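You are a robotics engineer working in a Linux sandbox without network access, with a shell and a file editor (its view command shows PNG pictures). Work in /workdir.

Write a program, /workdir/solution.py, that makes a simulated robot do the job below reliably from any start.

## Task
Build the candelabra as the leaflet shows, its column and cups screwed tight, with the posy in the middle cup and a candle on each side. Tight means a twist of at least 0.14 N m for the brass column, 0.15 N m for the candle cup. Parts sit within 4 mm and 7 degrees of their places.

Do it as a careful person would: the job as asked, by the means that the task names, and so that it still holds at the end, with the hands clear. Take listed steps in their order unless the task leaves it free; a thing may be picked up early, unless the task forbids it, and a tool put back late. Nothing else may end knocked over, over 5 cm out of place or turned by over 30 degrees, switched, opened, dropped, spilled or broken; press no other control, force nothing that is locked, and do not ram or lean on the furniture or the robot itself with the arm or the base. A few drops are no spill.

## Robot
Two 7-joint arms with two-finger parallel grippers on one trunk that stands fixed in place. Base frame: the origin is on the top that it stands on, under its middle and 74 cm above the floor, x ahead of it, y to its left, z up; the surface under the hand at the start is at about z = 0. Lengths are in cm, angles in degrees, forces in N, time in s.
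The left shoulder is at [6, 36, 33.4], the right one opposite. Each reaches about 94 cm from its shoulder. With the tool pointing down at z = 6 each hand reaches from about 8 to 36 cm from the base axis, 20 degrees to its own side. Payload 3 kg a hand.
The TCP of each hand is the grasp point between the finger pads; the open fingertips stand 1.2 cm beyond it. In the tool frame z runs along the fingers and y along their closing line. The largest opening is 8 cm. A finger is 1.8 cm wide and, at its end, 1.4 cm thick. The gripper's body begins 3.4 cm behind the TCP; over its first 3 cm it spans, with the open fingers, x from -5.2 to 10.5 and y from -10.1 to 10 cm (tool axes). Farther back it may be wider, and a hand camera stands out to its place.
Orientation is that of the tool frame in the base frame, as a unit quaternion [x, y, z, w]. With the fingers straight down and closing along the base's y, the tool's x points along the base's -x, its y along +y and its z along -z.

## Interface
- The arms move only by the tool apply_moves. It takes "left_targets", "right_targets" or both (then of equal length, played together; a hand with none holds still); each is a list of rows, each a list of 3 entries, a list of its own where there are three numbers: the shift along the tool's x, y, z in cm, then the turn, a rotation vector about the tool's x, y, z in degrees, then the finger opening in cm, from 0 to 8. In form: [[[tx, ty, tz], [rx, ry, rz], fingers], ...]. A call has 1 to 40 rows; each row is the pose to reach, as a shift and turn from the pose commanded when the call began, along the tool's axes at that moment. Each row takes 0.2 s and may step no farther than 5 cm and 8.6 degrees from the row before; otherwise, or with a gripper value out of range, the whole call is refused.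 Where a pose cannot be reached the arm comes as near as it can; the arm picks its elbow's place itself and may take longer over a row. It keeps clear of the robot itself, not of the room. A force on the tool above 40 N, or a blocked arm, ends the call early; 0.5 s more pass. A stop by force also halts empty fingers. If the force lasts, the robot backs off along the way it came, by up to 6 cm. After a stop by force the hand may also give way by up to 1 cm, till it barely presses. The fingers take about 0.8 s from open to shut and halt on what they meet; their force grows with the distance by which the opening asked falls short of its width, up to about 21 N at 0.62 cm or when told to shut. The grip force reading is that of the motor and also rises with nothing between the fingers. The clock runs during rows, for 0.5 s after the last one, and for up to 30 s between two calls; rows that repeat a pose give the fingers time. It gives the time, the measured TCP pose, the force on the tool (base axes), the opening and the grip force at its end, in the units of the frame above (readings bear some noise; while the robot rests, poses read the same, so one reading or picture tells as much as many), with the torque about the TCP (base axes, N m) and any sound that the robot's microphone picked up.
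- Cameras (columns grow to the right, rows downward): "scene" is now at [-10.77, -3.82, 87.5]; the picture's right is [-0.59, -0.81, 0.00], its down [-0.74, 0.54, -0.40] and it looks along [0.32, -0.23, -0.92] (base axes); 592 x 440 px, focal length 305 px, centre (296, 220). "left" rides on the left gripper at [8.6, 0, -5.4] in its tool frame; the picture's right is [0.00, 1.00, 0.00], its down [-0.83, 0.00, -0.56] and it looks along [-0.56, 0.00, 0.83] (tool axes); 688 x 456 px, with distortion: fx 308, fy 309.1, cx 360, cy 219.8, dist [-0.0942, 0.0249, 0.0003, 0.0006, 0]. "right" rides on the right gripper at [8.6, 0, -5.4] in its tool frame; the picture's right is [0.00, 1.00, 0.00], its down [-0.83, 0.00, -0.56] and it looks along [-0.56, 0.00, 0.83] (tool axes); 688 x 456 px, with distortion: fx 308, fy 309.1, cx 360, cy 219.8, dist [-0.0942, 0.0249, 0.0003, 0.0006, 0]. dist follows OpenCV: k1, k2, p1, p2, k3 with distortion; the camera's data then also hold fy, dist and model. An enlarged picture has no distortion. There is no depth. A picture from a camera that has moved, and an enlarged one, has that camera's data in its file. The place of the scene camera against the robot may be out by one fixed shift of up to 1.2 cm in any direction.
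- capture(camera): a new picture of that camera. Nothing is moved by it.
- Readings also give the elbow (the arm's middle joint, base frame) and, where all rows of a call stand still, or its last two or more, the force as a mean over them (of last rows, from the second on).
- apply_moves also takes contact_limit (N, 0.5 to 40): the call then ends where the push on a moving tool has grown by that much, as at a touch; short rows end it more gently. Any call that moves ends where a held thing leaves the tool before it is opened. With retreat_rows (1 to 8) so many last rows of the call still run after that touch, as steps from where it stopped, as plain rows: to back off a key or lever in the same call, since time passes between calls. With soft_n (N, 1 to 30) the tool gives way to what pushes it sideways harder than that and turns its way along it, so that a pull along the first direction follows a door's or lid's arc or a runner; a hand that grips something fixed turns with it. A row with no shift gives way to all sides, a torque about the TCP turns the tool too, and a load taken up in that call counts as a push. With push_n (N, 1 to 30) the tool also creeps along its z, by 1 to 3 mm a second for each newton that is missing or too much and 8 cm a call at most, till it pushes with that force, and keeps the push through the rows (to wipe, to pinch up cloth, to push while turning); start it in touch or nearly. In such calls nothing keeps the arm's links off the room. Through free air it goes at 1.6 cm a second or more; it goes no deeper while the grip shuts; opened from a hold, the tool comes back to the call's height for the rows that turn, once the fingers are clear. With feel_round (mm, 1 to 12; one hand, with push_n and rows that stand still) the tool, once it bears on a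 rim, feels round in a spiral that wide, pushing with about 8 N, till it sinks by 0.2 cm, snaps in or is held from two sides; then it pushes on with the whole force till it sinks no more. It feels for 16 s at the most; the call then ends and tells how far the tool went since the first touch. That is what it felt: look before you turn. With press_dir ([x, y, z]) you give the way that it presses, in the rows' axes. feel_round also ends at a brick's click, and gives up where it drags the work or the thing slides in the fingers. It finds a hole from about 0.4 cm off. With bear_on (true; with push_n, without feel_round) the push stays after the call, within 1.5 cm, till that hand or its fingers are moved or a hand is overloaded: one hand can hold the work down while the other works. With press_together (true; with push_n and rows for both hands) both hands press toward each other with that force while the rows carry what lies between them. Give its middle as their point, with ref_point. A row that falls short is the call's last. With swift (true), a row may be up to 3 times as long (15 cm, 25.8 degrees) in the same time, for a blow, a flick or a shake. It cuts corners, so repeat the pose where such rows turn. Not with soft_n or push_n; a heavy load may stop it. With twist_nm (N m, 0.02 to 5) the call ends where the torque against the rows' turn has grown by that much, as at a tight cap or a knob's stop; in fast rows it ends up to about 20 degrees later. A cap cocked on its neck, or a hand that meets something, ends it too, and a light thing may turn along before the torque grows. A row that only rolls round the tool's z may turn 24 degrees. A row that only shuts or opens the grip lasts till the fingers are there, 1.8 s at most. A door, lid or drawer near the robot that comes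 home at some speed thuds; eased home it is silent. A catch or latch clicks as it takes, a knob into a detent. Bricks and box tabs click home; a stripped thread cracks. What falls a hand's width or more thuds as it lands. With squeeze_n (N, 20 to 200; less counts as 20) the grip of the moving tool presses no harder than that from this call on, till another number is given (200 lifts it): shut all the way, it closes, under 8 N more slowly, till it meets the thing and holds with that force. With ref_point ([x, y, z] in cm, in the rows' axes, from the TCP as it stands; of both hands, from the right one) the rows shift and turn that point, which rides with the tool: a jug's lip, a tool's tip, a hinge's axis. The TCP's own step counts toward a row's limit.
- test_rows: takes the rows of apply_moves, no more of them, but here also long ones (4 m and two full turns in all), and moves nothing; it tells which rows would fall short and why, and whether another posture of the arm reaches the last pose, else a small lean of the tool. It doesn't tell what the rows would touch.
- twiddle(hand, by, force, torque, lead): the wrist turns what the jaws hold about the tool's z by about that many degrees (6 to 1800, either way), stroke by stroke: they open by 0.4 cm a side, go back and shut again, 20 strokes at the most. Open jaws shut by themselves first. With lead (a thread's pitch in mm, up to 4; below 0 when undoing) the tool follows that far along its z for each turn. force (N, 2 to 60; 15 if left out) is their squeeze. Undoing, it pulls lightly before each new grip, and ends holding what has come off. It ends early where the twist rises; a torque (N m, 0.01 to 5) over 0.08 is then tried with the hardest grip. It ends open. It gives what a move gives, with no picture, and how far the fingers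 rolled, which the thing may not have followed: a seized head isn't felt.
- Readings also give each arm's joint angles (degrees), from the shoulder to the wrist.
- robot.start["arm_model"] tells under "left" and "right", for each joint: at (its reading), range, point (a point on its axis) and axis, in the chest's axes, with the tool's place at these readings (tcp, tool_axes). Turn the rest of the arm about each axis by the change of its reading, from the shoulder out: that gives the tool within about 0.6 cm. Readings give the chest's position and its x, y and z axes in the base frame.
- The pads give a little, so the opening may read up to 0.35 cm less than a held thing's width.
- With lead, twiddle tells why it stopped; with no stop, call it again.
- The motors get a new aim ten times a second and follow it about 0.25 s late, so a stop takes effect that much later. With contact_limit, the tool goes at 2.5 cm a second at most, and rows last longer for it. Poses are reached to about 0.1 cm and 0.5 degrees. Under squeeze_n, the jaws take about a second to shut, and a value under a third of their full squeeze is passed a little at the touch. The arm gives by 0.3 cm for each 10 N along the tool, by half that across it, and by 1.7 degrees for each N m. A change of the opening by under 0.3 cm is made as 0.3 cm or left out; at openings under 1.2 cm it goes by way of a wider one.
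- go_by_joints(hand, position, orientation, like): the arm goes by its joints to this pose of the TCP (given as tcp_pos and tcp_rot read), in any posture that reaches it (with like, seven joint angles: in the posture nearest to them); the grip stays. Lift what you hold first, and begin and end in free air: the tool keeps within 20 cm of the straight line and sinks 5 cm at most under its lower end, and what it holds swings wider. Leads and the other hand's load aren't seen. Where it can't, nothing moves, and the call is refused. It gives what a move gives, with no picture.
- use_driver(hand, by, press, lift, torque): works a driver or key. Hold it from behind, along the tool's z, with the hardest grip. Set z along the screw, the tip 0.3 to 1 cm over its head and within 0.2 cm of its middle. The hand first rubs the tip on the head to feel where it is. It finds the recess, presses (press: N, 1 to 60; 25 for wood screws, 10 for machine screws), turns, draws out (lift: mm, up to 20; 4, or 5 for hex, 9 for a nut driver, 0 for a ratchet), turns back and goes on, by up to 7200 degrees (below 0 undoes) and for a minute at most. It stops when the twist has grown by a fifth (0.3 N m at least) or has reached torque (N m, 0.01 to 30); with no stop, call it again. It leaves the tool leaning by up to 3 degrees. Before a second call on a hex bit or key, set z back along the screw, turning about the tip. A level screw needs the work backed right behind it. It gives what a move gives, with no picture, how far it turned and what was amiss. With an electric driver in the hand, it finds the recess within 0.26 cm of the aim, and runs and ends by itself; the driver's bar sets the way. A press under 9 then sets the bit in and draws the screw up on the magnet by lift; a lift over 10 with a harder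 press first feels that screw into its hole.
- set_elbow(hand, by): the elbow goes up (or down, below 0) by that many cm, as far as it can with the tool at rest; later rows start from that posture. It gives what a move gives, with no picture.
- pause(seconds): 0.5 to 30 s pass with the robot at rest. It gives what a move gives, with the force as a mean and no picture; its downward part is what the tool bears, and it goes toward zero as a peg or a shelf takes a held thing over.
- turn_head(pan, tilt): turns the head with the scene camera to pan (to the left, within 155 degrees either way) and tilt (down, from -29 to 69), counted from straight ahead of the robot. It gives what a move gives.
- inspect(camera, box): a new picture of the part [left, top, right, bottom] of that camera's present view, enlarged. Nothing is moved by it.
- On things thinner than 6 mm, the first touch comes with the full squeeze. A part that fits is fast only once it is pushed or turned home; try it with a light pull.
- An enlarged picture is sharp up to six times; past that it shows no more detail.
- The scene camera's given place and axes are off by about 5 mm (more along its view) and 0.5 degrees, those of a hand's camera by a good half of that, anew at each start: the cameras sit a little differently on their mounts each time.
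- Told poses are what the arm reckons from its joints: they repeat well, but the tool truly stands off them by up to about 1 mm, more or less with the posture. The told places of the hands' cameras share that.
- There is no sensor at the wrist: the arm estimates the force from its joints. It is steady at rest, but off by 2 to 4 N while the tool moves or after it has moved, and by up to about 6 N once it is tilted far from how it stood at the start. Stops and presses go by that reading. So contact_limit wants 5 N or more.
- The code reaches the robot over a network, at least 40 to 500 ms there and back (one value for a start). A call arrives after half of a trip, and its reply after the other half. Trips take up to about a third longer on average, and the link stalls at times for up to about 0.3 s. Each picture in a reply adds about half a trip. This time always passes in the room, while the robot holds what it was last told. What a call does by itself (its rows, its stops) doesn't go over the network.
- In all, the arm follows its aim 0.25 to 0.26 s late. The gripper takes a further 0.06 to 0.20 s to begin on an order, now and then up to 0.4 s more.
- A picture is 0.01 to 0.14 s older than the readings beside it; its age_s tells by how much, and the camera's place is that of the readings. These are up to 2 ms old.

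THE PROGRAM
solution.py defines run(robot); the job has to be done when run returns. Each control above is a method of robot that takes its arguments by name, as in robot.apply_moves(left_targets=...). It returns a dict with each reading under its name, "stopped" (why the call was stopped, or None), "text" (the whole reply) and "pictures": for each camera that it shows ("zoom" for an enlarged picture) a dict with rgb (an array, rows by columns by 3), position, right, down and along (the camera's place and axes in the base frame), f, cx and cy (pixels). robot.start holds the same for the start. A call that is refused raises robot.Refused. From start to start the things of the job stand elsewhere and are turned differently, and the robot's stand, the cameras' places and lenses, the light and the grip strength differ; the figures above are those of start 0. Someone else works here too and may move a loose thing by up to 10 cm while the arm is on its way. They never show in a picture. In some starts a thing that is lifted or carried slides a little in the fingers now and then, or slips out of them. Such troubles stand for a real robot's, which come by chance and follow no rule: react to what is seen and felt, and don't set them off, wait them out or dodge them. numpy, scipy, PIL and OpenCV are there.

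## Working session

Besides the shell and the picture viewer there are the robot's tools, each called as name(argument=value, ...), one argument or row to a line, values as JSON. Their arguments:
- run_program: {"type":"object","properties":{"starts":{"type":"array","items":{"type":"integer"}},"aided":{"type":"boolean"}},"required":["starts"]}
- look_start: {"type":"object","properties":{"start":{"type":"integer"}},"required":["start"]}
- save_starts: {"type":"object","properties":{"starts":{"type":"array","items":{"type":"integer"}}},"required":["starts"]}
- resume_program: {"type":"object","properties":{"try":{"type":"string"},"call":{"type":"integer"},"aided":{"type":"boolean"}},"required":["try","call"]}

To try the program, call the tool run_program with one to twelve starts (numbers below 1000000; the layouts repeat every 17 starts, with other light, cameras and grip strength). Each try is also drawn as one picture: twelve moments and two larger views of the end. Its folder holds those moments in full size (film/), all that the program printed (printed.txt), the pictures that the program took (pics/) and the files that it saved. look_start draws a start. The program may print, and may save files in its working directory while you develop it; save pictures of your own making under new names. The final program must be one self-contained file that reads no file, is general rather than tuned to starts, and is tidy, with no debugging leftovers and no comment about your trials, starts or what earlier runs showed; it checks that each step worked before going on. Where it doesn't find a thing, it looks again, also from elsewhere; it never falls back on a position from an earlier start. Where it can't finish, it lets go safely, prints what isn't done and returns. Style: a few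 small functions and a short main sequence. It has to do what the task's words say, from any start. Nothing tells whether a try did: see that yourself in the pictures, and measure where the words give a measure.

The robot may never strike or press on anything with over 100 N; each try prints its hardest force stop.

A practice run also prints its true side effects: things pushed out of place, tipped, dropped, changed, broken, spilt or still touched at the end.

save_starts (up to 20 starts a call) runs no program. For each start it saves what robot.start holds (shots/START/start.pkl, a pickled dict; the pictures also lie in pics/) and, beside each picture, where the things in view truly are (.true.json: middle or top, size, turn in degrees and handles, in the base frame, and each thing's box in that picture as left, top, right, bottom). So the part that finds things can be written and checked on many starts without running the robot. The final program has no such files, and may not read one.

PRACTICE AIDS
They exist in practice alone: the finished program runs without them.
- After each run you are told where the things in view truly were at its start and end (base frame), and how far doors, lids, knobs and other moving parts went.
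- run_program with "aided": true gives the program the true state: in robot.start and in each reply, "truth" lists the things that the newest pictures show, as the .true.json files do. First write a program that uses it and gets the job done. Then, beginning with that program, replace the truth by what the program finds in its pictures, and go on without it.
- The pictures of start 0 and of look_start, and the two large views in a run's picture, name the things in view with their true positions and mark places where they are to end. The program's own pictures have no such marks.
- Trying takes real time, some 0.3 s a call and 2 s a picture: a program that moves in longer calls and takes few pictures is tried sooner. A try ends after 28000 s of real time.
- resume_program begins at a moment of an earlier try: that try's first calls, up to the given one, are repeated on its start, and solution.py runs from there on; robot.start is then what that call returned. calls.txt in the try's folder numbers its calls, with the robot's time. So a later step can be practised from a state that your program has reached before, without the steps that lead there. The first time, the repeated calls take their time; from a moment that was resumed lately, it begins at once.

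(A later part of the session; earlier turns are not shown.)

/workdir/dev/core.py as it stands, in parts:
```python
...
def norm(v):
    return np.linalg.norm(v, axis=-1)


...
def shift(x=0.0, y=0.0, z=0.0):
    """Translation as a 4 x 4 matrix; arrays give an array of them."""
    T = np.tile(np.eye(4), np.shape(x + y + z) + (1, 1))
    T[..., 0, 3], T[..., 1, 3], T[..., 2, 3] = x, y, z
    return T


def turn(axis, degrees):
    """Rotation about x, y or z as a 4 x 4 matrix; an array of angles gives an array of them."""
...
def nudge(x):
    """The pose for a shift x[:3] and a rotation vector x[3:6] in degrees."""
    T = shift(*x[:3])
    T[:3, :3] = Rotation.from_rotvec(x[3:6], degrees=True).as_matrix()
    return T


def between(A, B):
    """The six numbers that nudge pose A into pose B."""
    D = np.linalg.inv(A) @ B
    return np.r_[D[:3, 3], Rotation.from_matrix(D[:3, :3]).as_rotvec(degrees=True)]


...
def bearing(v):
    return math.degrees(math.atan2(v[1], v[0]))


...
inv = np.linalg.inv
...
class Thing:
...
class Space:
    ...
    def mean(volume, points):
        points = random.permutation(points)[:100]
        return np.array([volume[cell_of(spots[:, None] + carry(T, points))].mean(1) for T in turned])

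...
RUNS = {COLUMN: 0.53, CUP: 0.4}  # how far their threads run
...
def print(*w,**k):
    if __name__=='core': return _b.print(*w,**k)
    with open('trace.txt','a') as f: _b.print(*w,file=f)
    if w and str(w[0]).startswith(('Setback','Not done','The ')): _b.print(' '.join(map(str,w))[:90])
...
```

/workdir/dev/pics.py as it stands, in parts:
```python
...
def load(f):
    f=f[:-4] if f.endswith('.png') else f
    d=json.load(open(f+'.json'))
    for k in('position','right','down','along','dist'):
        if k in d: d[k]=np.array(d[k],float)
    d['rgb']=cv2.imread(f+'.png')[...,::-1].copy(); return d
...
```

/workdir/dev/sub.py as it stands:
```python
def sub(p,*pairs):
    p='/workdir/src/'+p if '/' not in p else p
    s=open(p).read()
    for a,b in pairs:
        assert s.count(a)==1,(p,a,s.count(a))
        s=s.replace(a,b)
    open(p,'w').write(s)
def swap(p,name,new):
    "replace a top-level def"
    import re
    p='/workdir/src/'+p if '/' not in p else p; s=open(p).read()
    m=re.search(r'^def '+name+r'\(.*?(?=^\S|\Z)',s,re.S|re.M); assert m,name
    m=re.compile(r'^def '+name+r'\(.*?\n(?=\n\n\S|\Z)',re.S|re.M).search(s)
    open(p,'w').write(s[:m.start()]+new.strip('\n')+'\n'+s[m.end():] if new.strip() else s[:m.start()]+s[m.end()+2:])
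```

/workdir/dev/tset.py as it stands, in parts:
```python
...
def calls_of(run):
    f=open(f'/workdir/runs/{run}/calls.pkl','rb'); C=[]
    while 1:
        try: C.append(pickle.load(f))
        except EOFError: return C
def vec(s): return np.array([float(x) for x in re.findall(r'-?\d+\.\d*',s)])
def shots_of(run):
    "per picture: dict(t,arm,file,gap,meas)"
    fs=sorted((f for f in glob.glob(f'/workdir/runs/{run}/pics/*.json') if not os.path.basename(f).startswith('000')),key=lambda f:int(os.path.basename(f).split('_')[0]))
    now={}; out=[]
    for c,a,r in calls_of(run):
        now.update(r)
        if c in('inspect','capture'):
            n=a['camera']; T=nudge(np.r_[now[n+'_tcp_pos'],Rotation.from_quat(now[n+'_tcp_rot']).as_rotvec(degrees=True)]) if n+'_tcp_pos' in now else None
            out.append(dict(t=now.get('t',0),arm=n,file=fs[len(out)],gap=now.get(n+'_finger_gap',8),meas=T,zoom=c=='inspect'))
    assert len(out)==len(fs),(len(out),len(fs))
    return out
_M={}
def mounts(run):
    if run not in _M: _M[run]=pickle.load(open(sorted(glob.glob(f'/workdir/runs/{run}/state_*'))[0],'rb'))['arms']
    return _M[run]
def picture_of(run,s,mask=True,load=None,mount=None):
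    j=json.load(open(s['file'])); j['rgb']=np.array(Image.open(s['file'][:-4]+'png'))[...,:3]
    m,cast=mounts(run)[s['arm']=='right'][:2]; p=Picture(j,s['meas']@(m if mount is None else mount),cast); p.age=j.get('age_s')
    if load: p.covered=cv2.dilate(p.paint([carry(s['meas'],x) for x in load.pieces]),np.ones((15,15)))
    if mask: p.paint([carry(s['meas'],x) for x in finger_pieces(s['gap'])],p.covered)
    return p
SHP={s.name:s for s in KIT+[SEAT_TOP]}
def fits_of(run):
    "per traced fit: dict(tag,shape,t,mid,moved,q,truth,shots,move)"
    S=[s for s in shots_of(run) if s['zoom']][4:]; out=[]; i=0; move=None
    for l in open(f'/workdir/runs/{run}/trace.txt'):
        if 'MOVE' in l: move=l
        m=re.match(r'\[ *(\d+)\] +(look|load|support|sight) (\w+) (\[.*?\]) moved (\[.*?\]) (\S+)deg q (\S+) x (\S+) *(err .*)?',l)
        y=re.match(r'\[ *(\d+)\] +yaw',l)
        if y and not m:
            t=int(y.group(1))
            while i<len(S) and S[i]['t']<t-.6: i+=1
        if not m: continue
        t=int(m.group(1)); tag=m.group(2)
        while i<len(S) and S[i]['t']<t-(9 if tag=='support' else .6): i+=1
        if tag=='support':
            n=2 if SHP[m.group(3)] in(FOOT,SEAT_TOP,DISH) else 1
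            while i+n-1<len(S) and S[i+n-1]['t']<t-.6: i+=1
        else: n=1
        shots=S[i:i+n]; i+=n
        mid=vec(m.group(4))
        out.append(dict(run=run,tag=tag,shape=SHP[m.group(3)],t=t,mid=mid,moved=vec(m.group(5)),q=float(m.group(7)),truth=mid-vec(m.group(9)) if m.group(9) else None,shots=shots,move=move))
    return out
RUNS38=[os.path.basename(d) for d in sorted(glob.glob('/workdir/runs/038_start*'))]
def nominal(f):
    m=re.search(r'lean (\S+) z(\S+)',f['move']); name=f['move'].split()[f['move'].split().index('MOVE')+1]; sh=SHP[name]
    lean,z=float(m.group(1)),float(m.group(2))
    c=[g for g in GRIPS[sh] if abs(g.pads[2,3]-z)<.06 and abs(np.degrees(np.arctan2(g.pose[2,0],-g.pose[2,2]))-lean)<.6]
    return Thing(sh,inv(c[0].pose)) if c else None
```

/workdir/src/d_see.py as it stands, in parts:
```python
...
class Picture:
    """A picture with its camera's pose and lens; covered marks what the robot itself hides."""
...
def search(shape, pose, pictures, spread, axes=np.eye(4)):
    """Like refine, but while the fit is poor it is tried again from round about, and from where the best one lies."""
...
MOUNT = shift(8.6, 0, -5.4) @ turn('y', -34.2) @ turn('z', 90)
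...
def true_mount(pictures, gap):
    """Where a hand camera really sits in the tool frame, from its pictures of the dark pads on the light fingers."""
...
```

```bash
cd /workdir && cat > /tmp/e1.py <<'EOF'
from sub import *
swap('/workdir/dev/tset.py','shots_of','''
def shots_of(run):
    "per picture: dict(t,file,meas)"
    fs=sorted((f for f in glob.glob(f'/workdir/runs/{run}/pics/*.json') if not os.path.basename(f).startswith('000')),key=lambda f:int(os.path.basename(f).split('_')[0]))
    P=[l.split() for l in open(f'/workdir/runs/{run}/calls.txt')]; P=[l for l in P if l[-1] in('inspect','capture')]; out=[]
    extra=[]
    if os.path.exists(f'/workdir/runs/{run}/calls.pkl'):
        now={}
        for c,a,r in calls_of(run):
            now.update(r)
            if c in('inspect','capture'): extra.append(dict(arm=a['camera'],gap=now.get(a['camera']+'_finger_gap',8)))
    for i,(f,l) in enumerate(zip(fs,P)):
        j=json.load(open(f)); C=np.eye(4); C[:3,:3]=Rotation.from_matrix(np.array([j['right'],j['down'],j['along']]).T).as_matrix(); C[:3,3]=j['position']
        out.append(dict(t=float(l[1])-.1,file=f,meas=C@inv(M0),zoom=l[-1]=='inspect',**(extra[i] if extra else {})))
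    return out
''') if 0 else None
s=open('/workdir/dev/tset.py').read()
i,j=s.index('def shots_of'),s.index('_M={}')
s=s[:i]+'''M0=shift(8.6,0,-5.4)@turn('y',-33.9)@turn('z',90)
def shots_of(run):
    "per picture: dict(t,file,meas)"
    fs=sorted((f for f in glob.glob(f'/workdir/runs/{run}/pics/*.json') if not os.path.basename(f).startswith('000')),key=lambda f:int(os.path.basename(f).split('_')[0]))
    P=[l.split() for l in open(f'/workdir/runs/{run}/calls.txt')]; P=[l for l in P if l[-1] in('inspect','capture')]; out=[]
    extra=[]
    if os.path.exists(f'/workdir/runs/{run}/calls.pkl'):
        now={}
        for c,a,r in calls_of(run):
            now.update(r)
            if c in('inspect','capture'):
                n=a['camera']; extra.append(dict(arm=n,gap=now.get(n+'_finger_gap',8),read=nudge(np.r_[now[n+'_tcp_pos'],Rotation.from_quat(now[n+'_tcp_rot']).as_rotvec(degrees=True)])))
    for i,(f,l) in enumerate(zip(fs,P)):
        j=json.load(open(f)); C=np.eye(4); C[:3,:3]=Rotation.from_matrix(np.array([j['right'],j['down'],j['along']]).T).as_matrix(); C[:3,3]=j['position']
        out.append(dict(t=float(l[1])-.1,file=f,meas=C@inv(M0),zoom=l[-1]=='inspect',**(extra[i] if extra else {})))
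    return out
'''+s[j:]
s=s.replace("""    if run not in _M: _M[run]=pickle.load(open(sorted(glob.glob(f'/workdir/runs/{run}/state_*'))[0],'rb'))['arms']
""","""    if run not in _M:
        c=f'/workdir/runs/{run}/recal.pkl'
        if not os.path.exists(c):
            A=pickle.load(open(sorted(glob.glob(f'/workdir/runs/{run}/state_*'))[0],'rb'))['arms']; S=shots_of(run); out=[]
            import core; core.trace=lambda *w:None
            for i in (0,1):
                ps=[]
                for s in S[3*i:3*i+3]:
                    j=json.load(open(s['file'])); j['rgb']=np.array(Image.open(s['file'][:-4]+'png'))[...,:3]; ps.append(Picture(j,MOUNT))
                out.append((true_mount(ps,8.0),A[i][1]))
            pickle.dump(out,open(c,'wb'))
        _M[run]=pickle.load(open(c,'rb'))
""")
s=s.replace("        mid=vec(m.group(4))\n","""        mid=vec(m.group(4))
        for s in shots:
            s.setdefault('arm','left' if ' left ' in move else 'right')
            if tag=='load': s['gap']=float(m.group(8))
""")
s+="RUNS=[os.path.basename(d) for d in sorted(glob.glob('/workdir/runs/03[578]_start*'))]\n"
open('/workdir/dev/tset.py','w').write(s)
EOF
./py /tmp/e1.py; cat > /tmp/q.py <<'EOF'
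from tset import *
S=shots_of('038_start49'); D=np.array([between(s['meas'],s['read']) for s in S]); print(D.mean(0),D.std(0))
L=[]
for run in RUNS:
    mounts(run)
    F=[f for f in fits_of(run) if f['tag']=='load' and f['truth'] is not None and f['shots'] and abs(f['shots'][0]['t']-f['t'])<.8]
    L+=F
pickle.dump([{**f,'shape':f['shape'].name} for f in L],open('/workdir/dev/loads.pkl','wb'))
import collections
print(collections.Counter((f['shape'].name,nominal(f) is not None) for f in L))
last=None
for f in L:
    n=nominal(f)
    if n:
        T=f['shots'][0]['meas']; d=T[:3,:3].T@(f['truth']-Thing(n.shape,T@n.pose).middle); w=T[:3,:3]@d
        if norm(d)>.4 and (last is None or last[0]!=f['move'] or norm(last[1]-d)>.3): print(f['run'],f['t'],n.shape,re.search(r'lean \S+ z\S+',f['move']).group(0),'tool',d,'world',w); last=(f['move'],d)
EOF
./py /tmp/q.py | cut -c1-600
```

```text
[ 0.01 -0.01  0.07 -0.03  0.36 -0.05] [0.05 0.04 0.08 0.09 0.1  0.06]
Counter({('cup', True): 99, ('dish', True): 87, ('column', True): 67, ('candle', True): 49, ('branch', True): 44, ('posy', True): 28, ('foot', True): 20, ('posy', False): 6, ('candle', False): 5, ('column', False): 4, ('cup', False): 2, ('dish', False): 1, ('branch', False): 1})
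037_start0 1609 candle lean -42 z8.4 tool [ 0.61  0.   -0.15] world [ 0.17 -0.52 -0.3 ]
037_start2 1180 posy lean -75 z3.9 tool [0.16 0.06 0.46] world [-0.18  0.05 -0.45]
037_start2 1270 candle lean -42 z8.4 tool [ 0.57 -0.05 -0.14] world [ 0.48  0.19 -0.29]
037_start3 1390 posy lean -62 z3.9 tool [-0.65 -0.02 -0.09] world [-0.16 -0.15  0.62]
037_start3 1469 candle lean -42 z8.4 tool [0.42 0.05 0.05] world [ 0.23  0.18 -0.32]
038_start39 646 dish lean -15 z1.0 tool [0.46 0.   0.18] world [-0.42 -0.11 -0.23]
038_start46 376 branch lean 15 z4.3 tool [0.65 0.02 0.88] world [ 0.59 -0.61 -0.68]
038_start46 525 branch lean 15 z4.3 tool [ 0.63 -0.06  0.52] world [ 0.57 -0.48 -0.34]
038_start48 527 dish lean 45 z0.9 tool [-0.39  0.01  0.35] world [-0.01  0.04 -0.53]
038_start48 1629 candle lean -42 z8.4 tool [ 0.39  0.05 -0.13] world [ 0.37  0.09 -0.16]
```

```bash
cd /workdir && sed -i "s/^M0=.*/M0=MOUNT/" dev/tset.py && cat > /tmp/q.py <<'EOF'
from tset import *
np.set_printoptions(precision=3)
for run in RUNS38:
    S=shots_of(run)
    for a in('left','right'):
        D=np.array([between(s['meas'],s['read']) for s in S if s['arm']==a]); print(run,a[0],D.mean(0),D.std(0))
for run,t0,t1 in(('038_start49',711,744),('038_start48',560,600),('038_start42',650,720)):
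  for s in shots_of(run):
    if t0<s['t']<t1: print(round(s['t'],1),s['meas'][:3,3],np.degrees(s['meas'][:2,2]),round(bearing(s['meas'][:,0]),2),'read',s['read'][:3,3],np.degrees(s['read'][:2,2]))
EOF
./py /tmp/q.py | cut -c1-200
```

```text
038_start35 l [-0.017  0.003 -0.089 -0.003  0.026  0.018] [0.037 0.026 0.019 0.059 0.048 0.059]
038_start35 r [-0.036 -0.034  0.079  0.001 -0.     0.017] [0.052 0.036 0.024 0.061 0.054 0.06 ]
038_start39 l [ 0.013 -0.003 -0.095  0.052 -0.004 -0.053] [0.046 0.033 0.04  0.07  0.092 0.108]
038_start39 r [-0.004  0.041  0.102 -0.017  0.058 -0.03 ] [0.052 0.042 0.027 0.092 0.085 0.085]
038_start40 l [ 0.007 -0.002 -0.054  0.025  0.035  0.045] [0.046 0.029 0.027 0.073 0.084 0.116]
038_start40 r [-0.016  0.019  0.078 -0.036  0.034  0.015] [0.039 0.034 0.025 0.053 0.076 0.063]
038_start41 l [ 0.005 -0.01  -0.096  0.091  0.055  0.026] [0.031 0.031 0.024 0.107 0.087 0.096]
038_start41 r [-0.082 -0.018  0.068 -0.004  0.031  0.02 ] [0.056 0.023 0.025 0.099 0.11  0.093]
038_start42 l [-0.01  -0.    -0.08   0.025  0.011 -0.075] [0.083 0.035 0.038 0.074 0.086 0.067]
038_start42 r [ 0.005  0.006  0.103 -0.013  0.043 -0.085] [0.054 0.054 0.023 0.061 0.079 0.08 ]
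038_start44 l [-0.019 -0.006 -0.077  0.027 -0.006 -0.018] [0.036 0.037 0.024 0.084 0.059 0.115]
038_start44 r [-0.013 -0.021  0.062 -0.005  0.023 -0.046] [0.051 0.042 0.029 0.068 0.07  0.077]
038_start45 l [ 0.012  0.001 -0.09   0.019  0.06  -0.036] [0.029 0.029 0.021 0.078 0.079 0.059]
038_start45 r [-0.025 -0.017  0.073 -0.021 -0.011 -0.039] [0.066 0.034 0.022 0.063 0.086 0.071]
038_start46 l [ 0.028  0.039 -0.087 -0.009  0.011  0.01 ] [0.026 0.048 0.017 0.084 0.058 0.072]
038_start46 r [-0.064  0.012  0.09  -0.006 -0.003  0.013] [0.033 0.055 0.025 0.088 0.056 0.074]
038_start48 l [-0.03   0.01  -0.084  0.029 -0.009 -0.023] [0.038 0.028 0.018 0.063 0.045 0.085]
038_start48 r [-0.012 -0.02   0.072 -0.005  0.02  -0.011] [0.056 0.036 0.038 0.064 0.069 0.069]
038_start49 l [ 0.003  0.004 -0.079  0.04   0.072 -0.042] [0.035 0.03  0.03  0.08  0.1   0.084]
038_start49 r [-0.031 -0.015  0.076 -0.064  0.047 -0.052] [0.049 0.036 0.035 0.08  0.102 0.051]
711.5 [19.933 -4.367 20.049] [ 0.055 -0.286] 73.85 read [19.93 -4.42 20.16] [-0.023 -0.16 ]
713.7 [19.896 -4.387 19.939] [-0.241 -0.096] 29.14 read [19.87 -4.4  20.05] [-0.222 -0.058]
716.9 [19.863 -4.428 19.975] [ 0.27  -0.568] 118.54 read [19.88 -4.45 20.05] [ 0.12  -0.471]
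721.6 [19.9   -4.369 20.026] [-0.323 -0.054] 28.88 read [19.91 -4.42 20.13] [-0.473 -0.004]
724.9 [19.853 -4.372 20.049] [ 0.246 -0.615] 118.55 read [19.9  -4.41 20.12] [ 0.16  -0.628]
728.2 [19.912 -4.342 20.004] [-0.449 -0.211] 28.95 read [19.91 -4.39 20.13] [-0.584 -0.032]
731.5 [19.88  -4.413 20.001] [ 0.374 -0.707] 118.51 read [19.92 -4.44 20.06] [ 0.258 -0.686]
732.8 [19.883 -4.416 20.   ] [ 0.374 -0.704] 118.46 read [19.92 -4.44 20.06] [ 0.258 -0.686]
741.6 [19.993 -4.491 16.452] [-0.197 -0.362] 28.91 read [20.04 -4.54 16.57] [-0.386 -0.337]
743.2 [19.986 -4.512 16.403] [-0.273 -0.371] 28.91 read [19.99 -4.53 16.48] [-0.387 -0.337]
567.7 [35.666  1.417 20.086] [-0.012 -0.099] 149.2 read [35.71  1.4  20.16] [-0.03 -0.11]
570.0 [35.593  1.474 19.957] [-0.016 -0.328] 104.51 read [35.65  1.42 20.05] [ 0.062 -0.482]
573.1 [35.688  1.349 20.027] [0.421 0.146] -166.11 read [35.71  1.33 20.12] [0.341 0.042]
577.8 [35.598  1.453 20.021] [-0.05  -0.223] 104.5 read [35.65  1.4  20.13] [-0.05  -0.251]
580.9 [35.699  1.363 20.055] [0.336 0.176] -166.09 read [35.74  1.34 20.13] [0.341 0.042]
585.4 [35.616  1.41  20.025] [-0.083 -0.124] 104.43 read [35.65  1.4  20.11] [-0.07  -0.091]
588.6 [35.667  1.293 20.003] [0.255 0.171] -165.95 read [35.71  1.29 20.1 ] [0.327 0.156]
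590.2 [35.67   1.294 20.014] [0.261 0.166] -166.02 read [35.71  1.29 20.1 ] [0.327 0.156]
599.6 [35.521  1.639 16.599] [ 0.137 -0.436] 104.67 read [35.54  1.59 16.68] [ 0.062 -0.482]
651.8 [ 8.752 -8.139 19.986] [ 0.039 -0.305] 89.86 read [ 8.74 -8.16 20.1 ] [-0.    -0.324]
652.0 [ 8.742 -8.139 19.976] [ 0.059 -0.305] 89.91 read [ 8.74 -8.16 20.1 ] [-0.    -0.324]
660.0 [ 8.83  -7.987 16.546] [-0.106 -0.492] 0.13 read [ 8.77 -8.04 16.66] [-0.228 -0.459]
661.7 [ 8.828 -7.983 16.539] [-0.124 -0.56 ] 0.27 read [ 8.78 -8.03 16.67] [-0.227 -0.574]
668.3 [ 8.779 -8.14  16.325] [1.24  0.397] 0.25 read [ 8.68 -8.14 16.42] [1.145 0.347]
675.5 [ 8.761 -8.109 16.338] [0.95  0.238] 0.08 read [ 8.73 -8.1  16.46] [0.916 0.231]
682.2 [ 8.683 -8.053 16.313] [1.795 0.624] 0.15 read [ 8.61 -8.09 16.42] [1.717 0.576]
688.8 [ 8.619 -8.058 16.27 ] [1.344 0.542] -0.07 read [ 8.55 -8.06 16.36] [1.26  0.573]
696.0 [ 8.626 -8.026 16.239] [1.415 0.575] 0.27 read [ 8.54 -8.05 16.36] [1.373 0.578]
702.8 [ 8.491 -8.046 16.114] [2.27 0.62] 0.1 read [ 8.43 -8.06 16.23] [2.175 0.577]
709.5 [ 8.463 -8.062 16.073] [2.686 0.715] 0.26 read [ 8.39 -8.09 16.19] [2.631 0.698]
716.9 [ 8.47  -8.065 15.998] [2.86  0.897] 0.06 read [ 8.4  -8.08 16.09] [2.862 0.919]
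```

```bash
cd /workdir && ls && wc -l src/*
```

```text
build
dev
final.py
pics
py
runs
shots
solution.py
src
start0
    97 src/a_geom.py
   118 src/b_shapes.py
    97 src/c_arm.py
   250 src/d_see.py
   145 src/e_move.py
   239 src/f_plan.py
    49 src/g_look.py
   152 src/h_find.py
    90 src/i_scene.py
   394 src/j_grips.py
   346 src/k_work.py
    85 src/z_main.py
  2062 total
```

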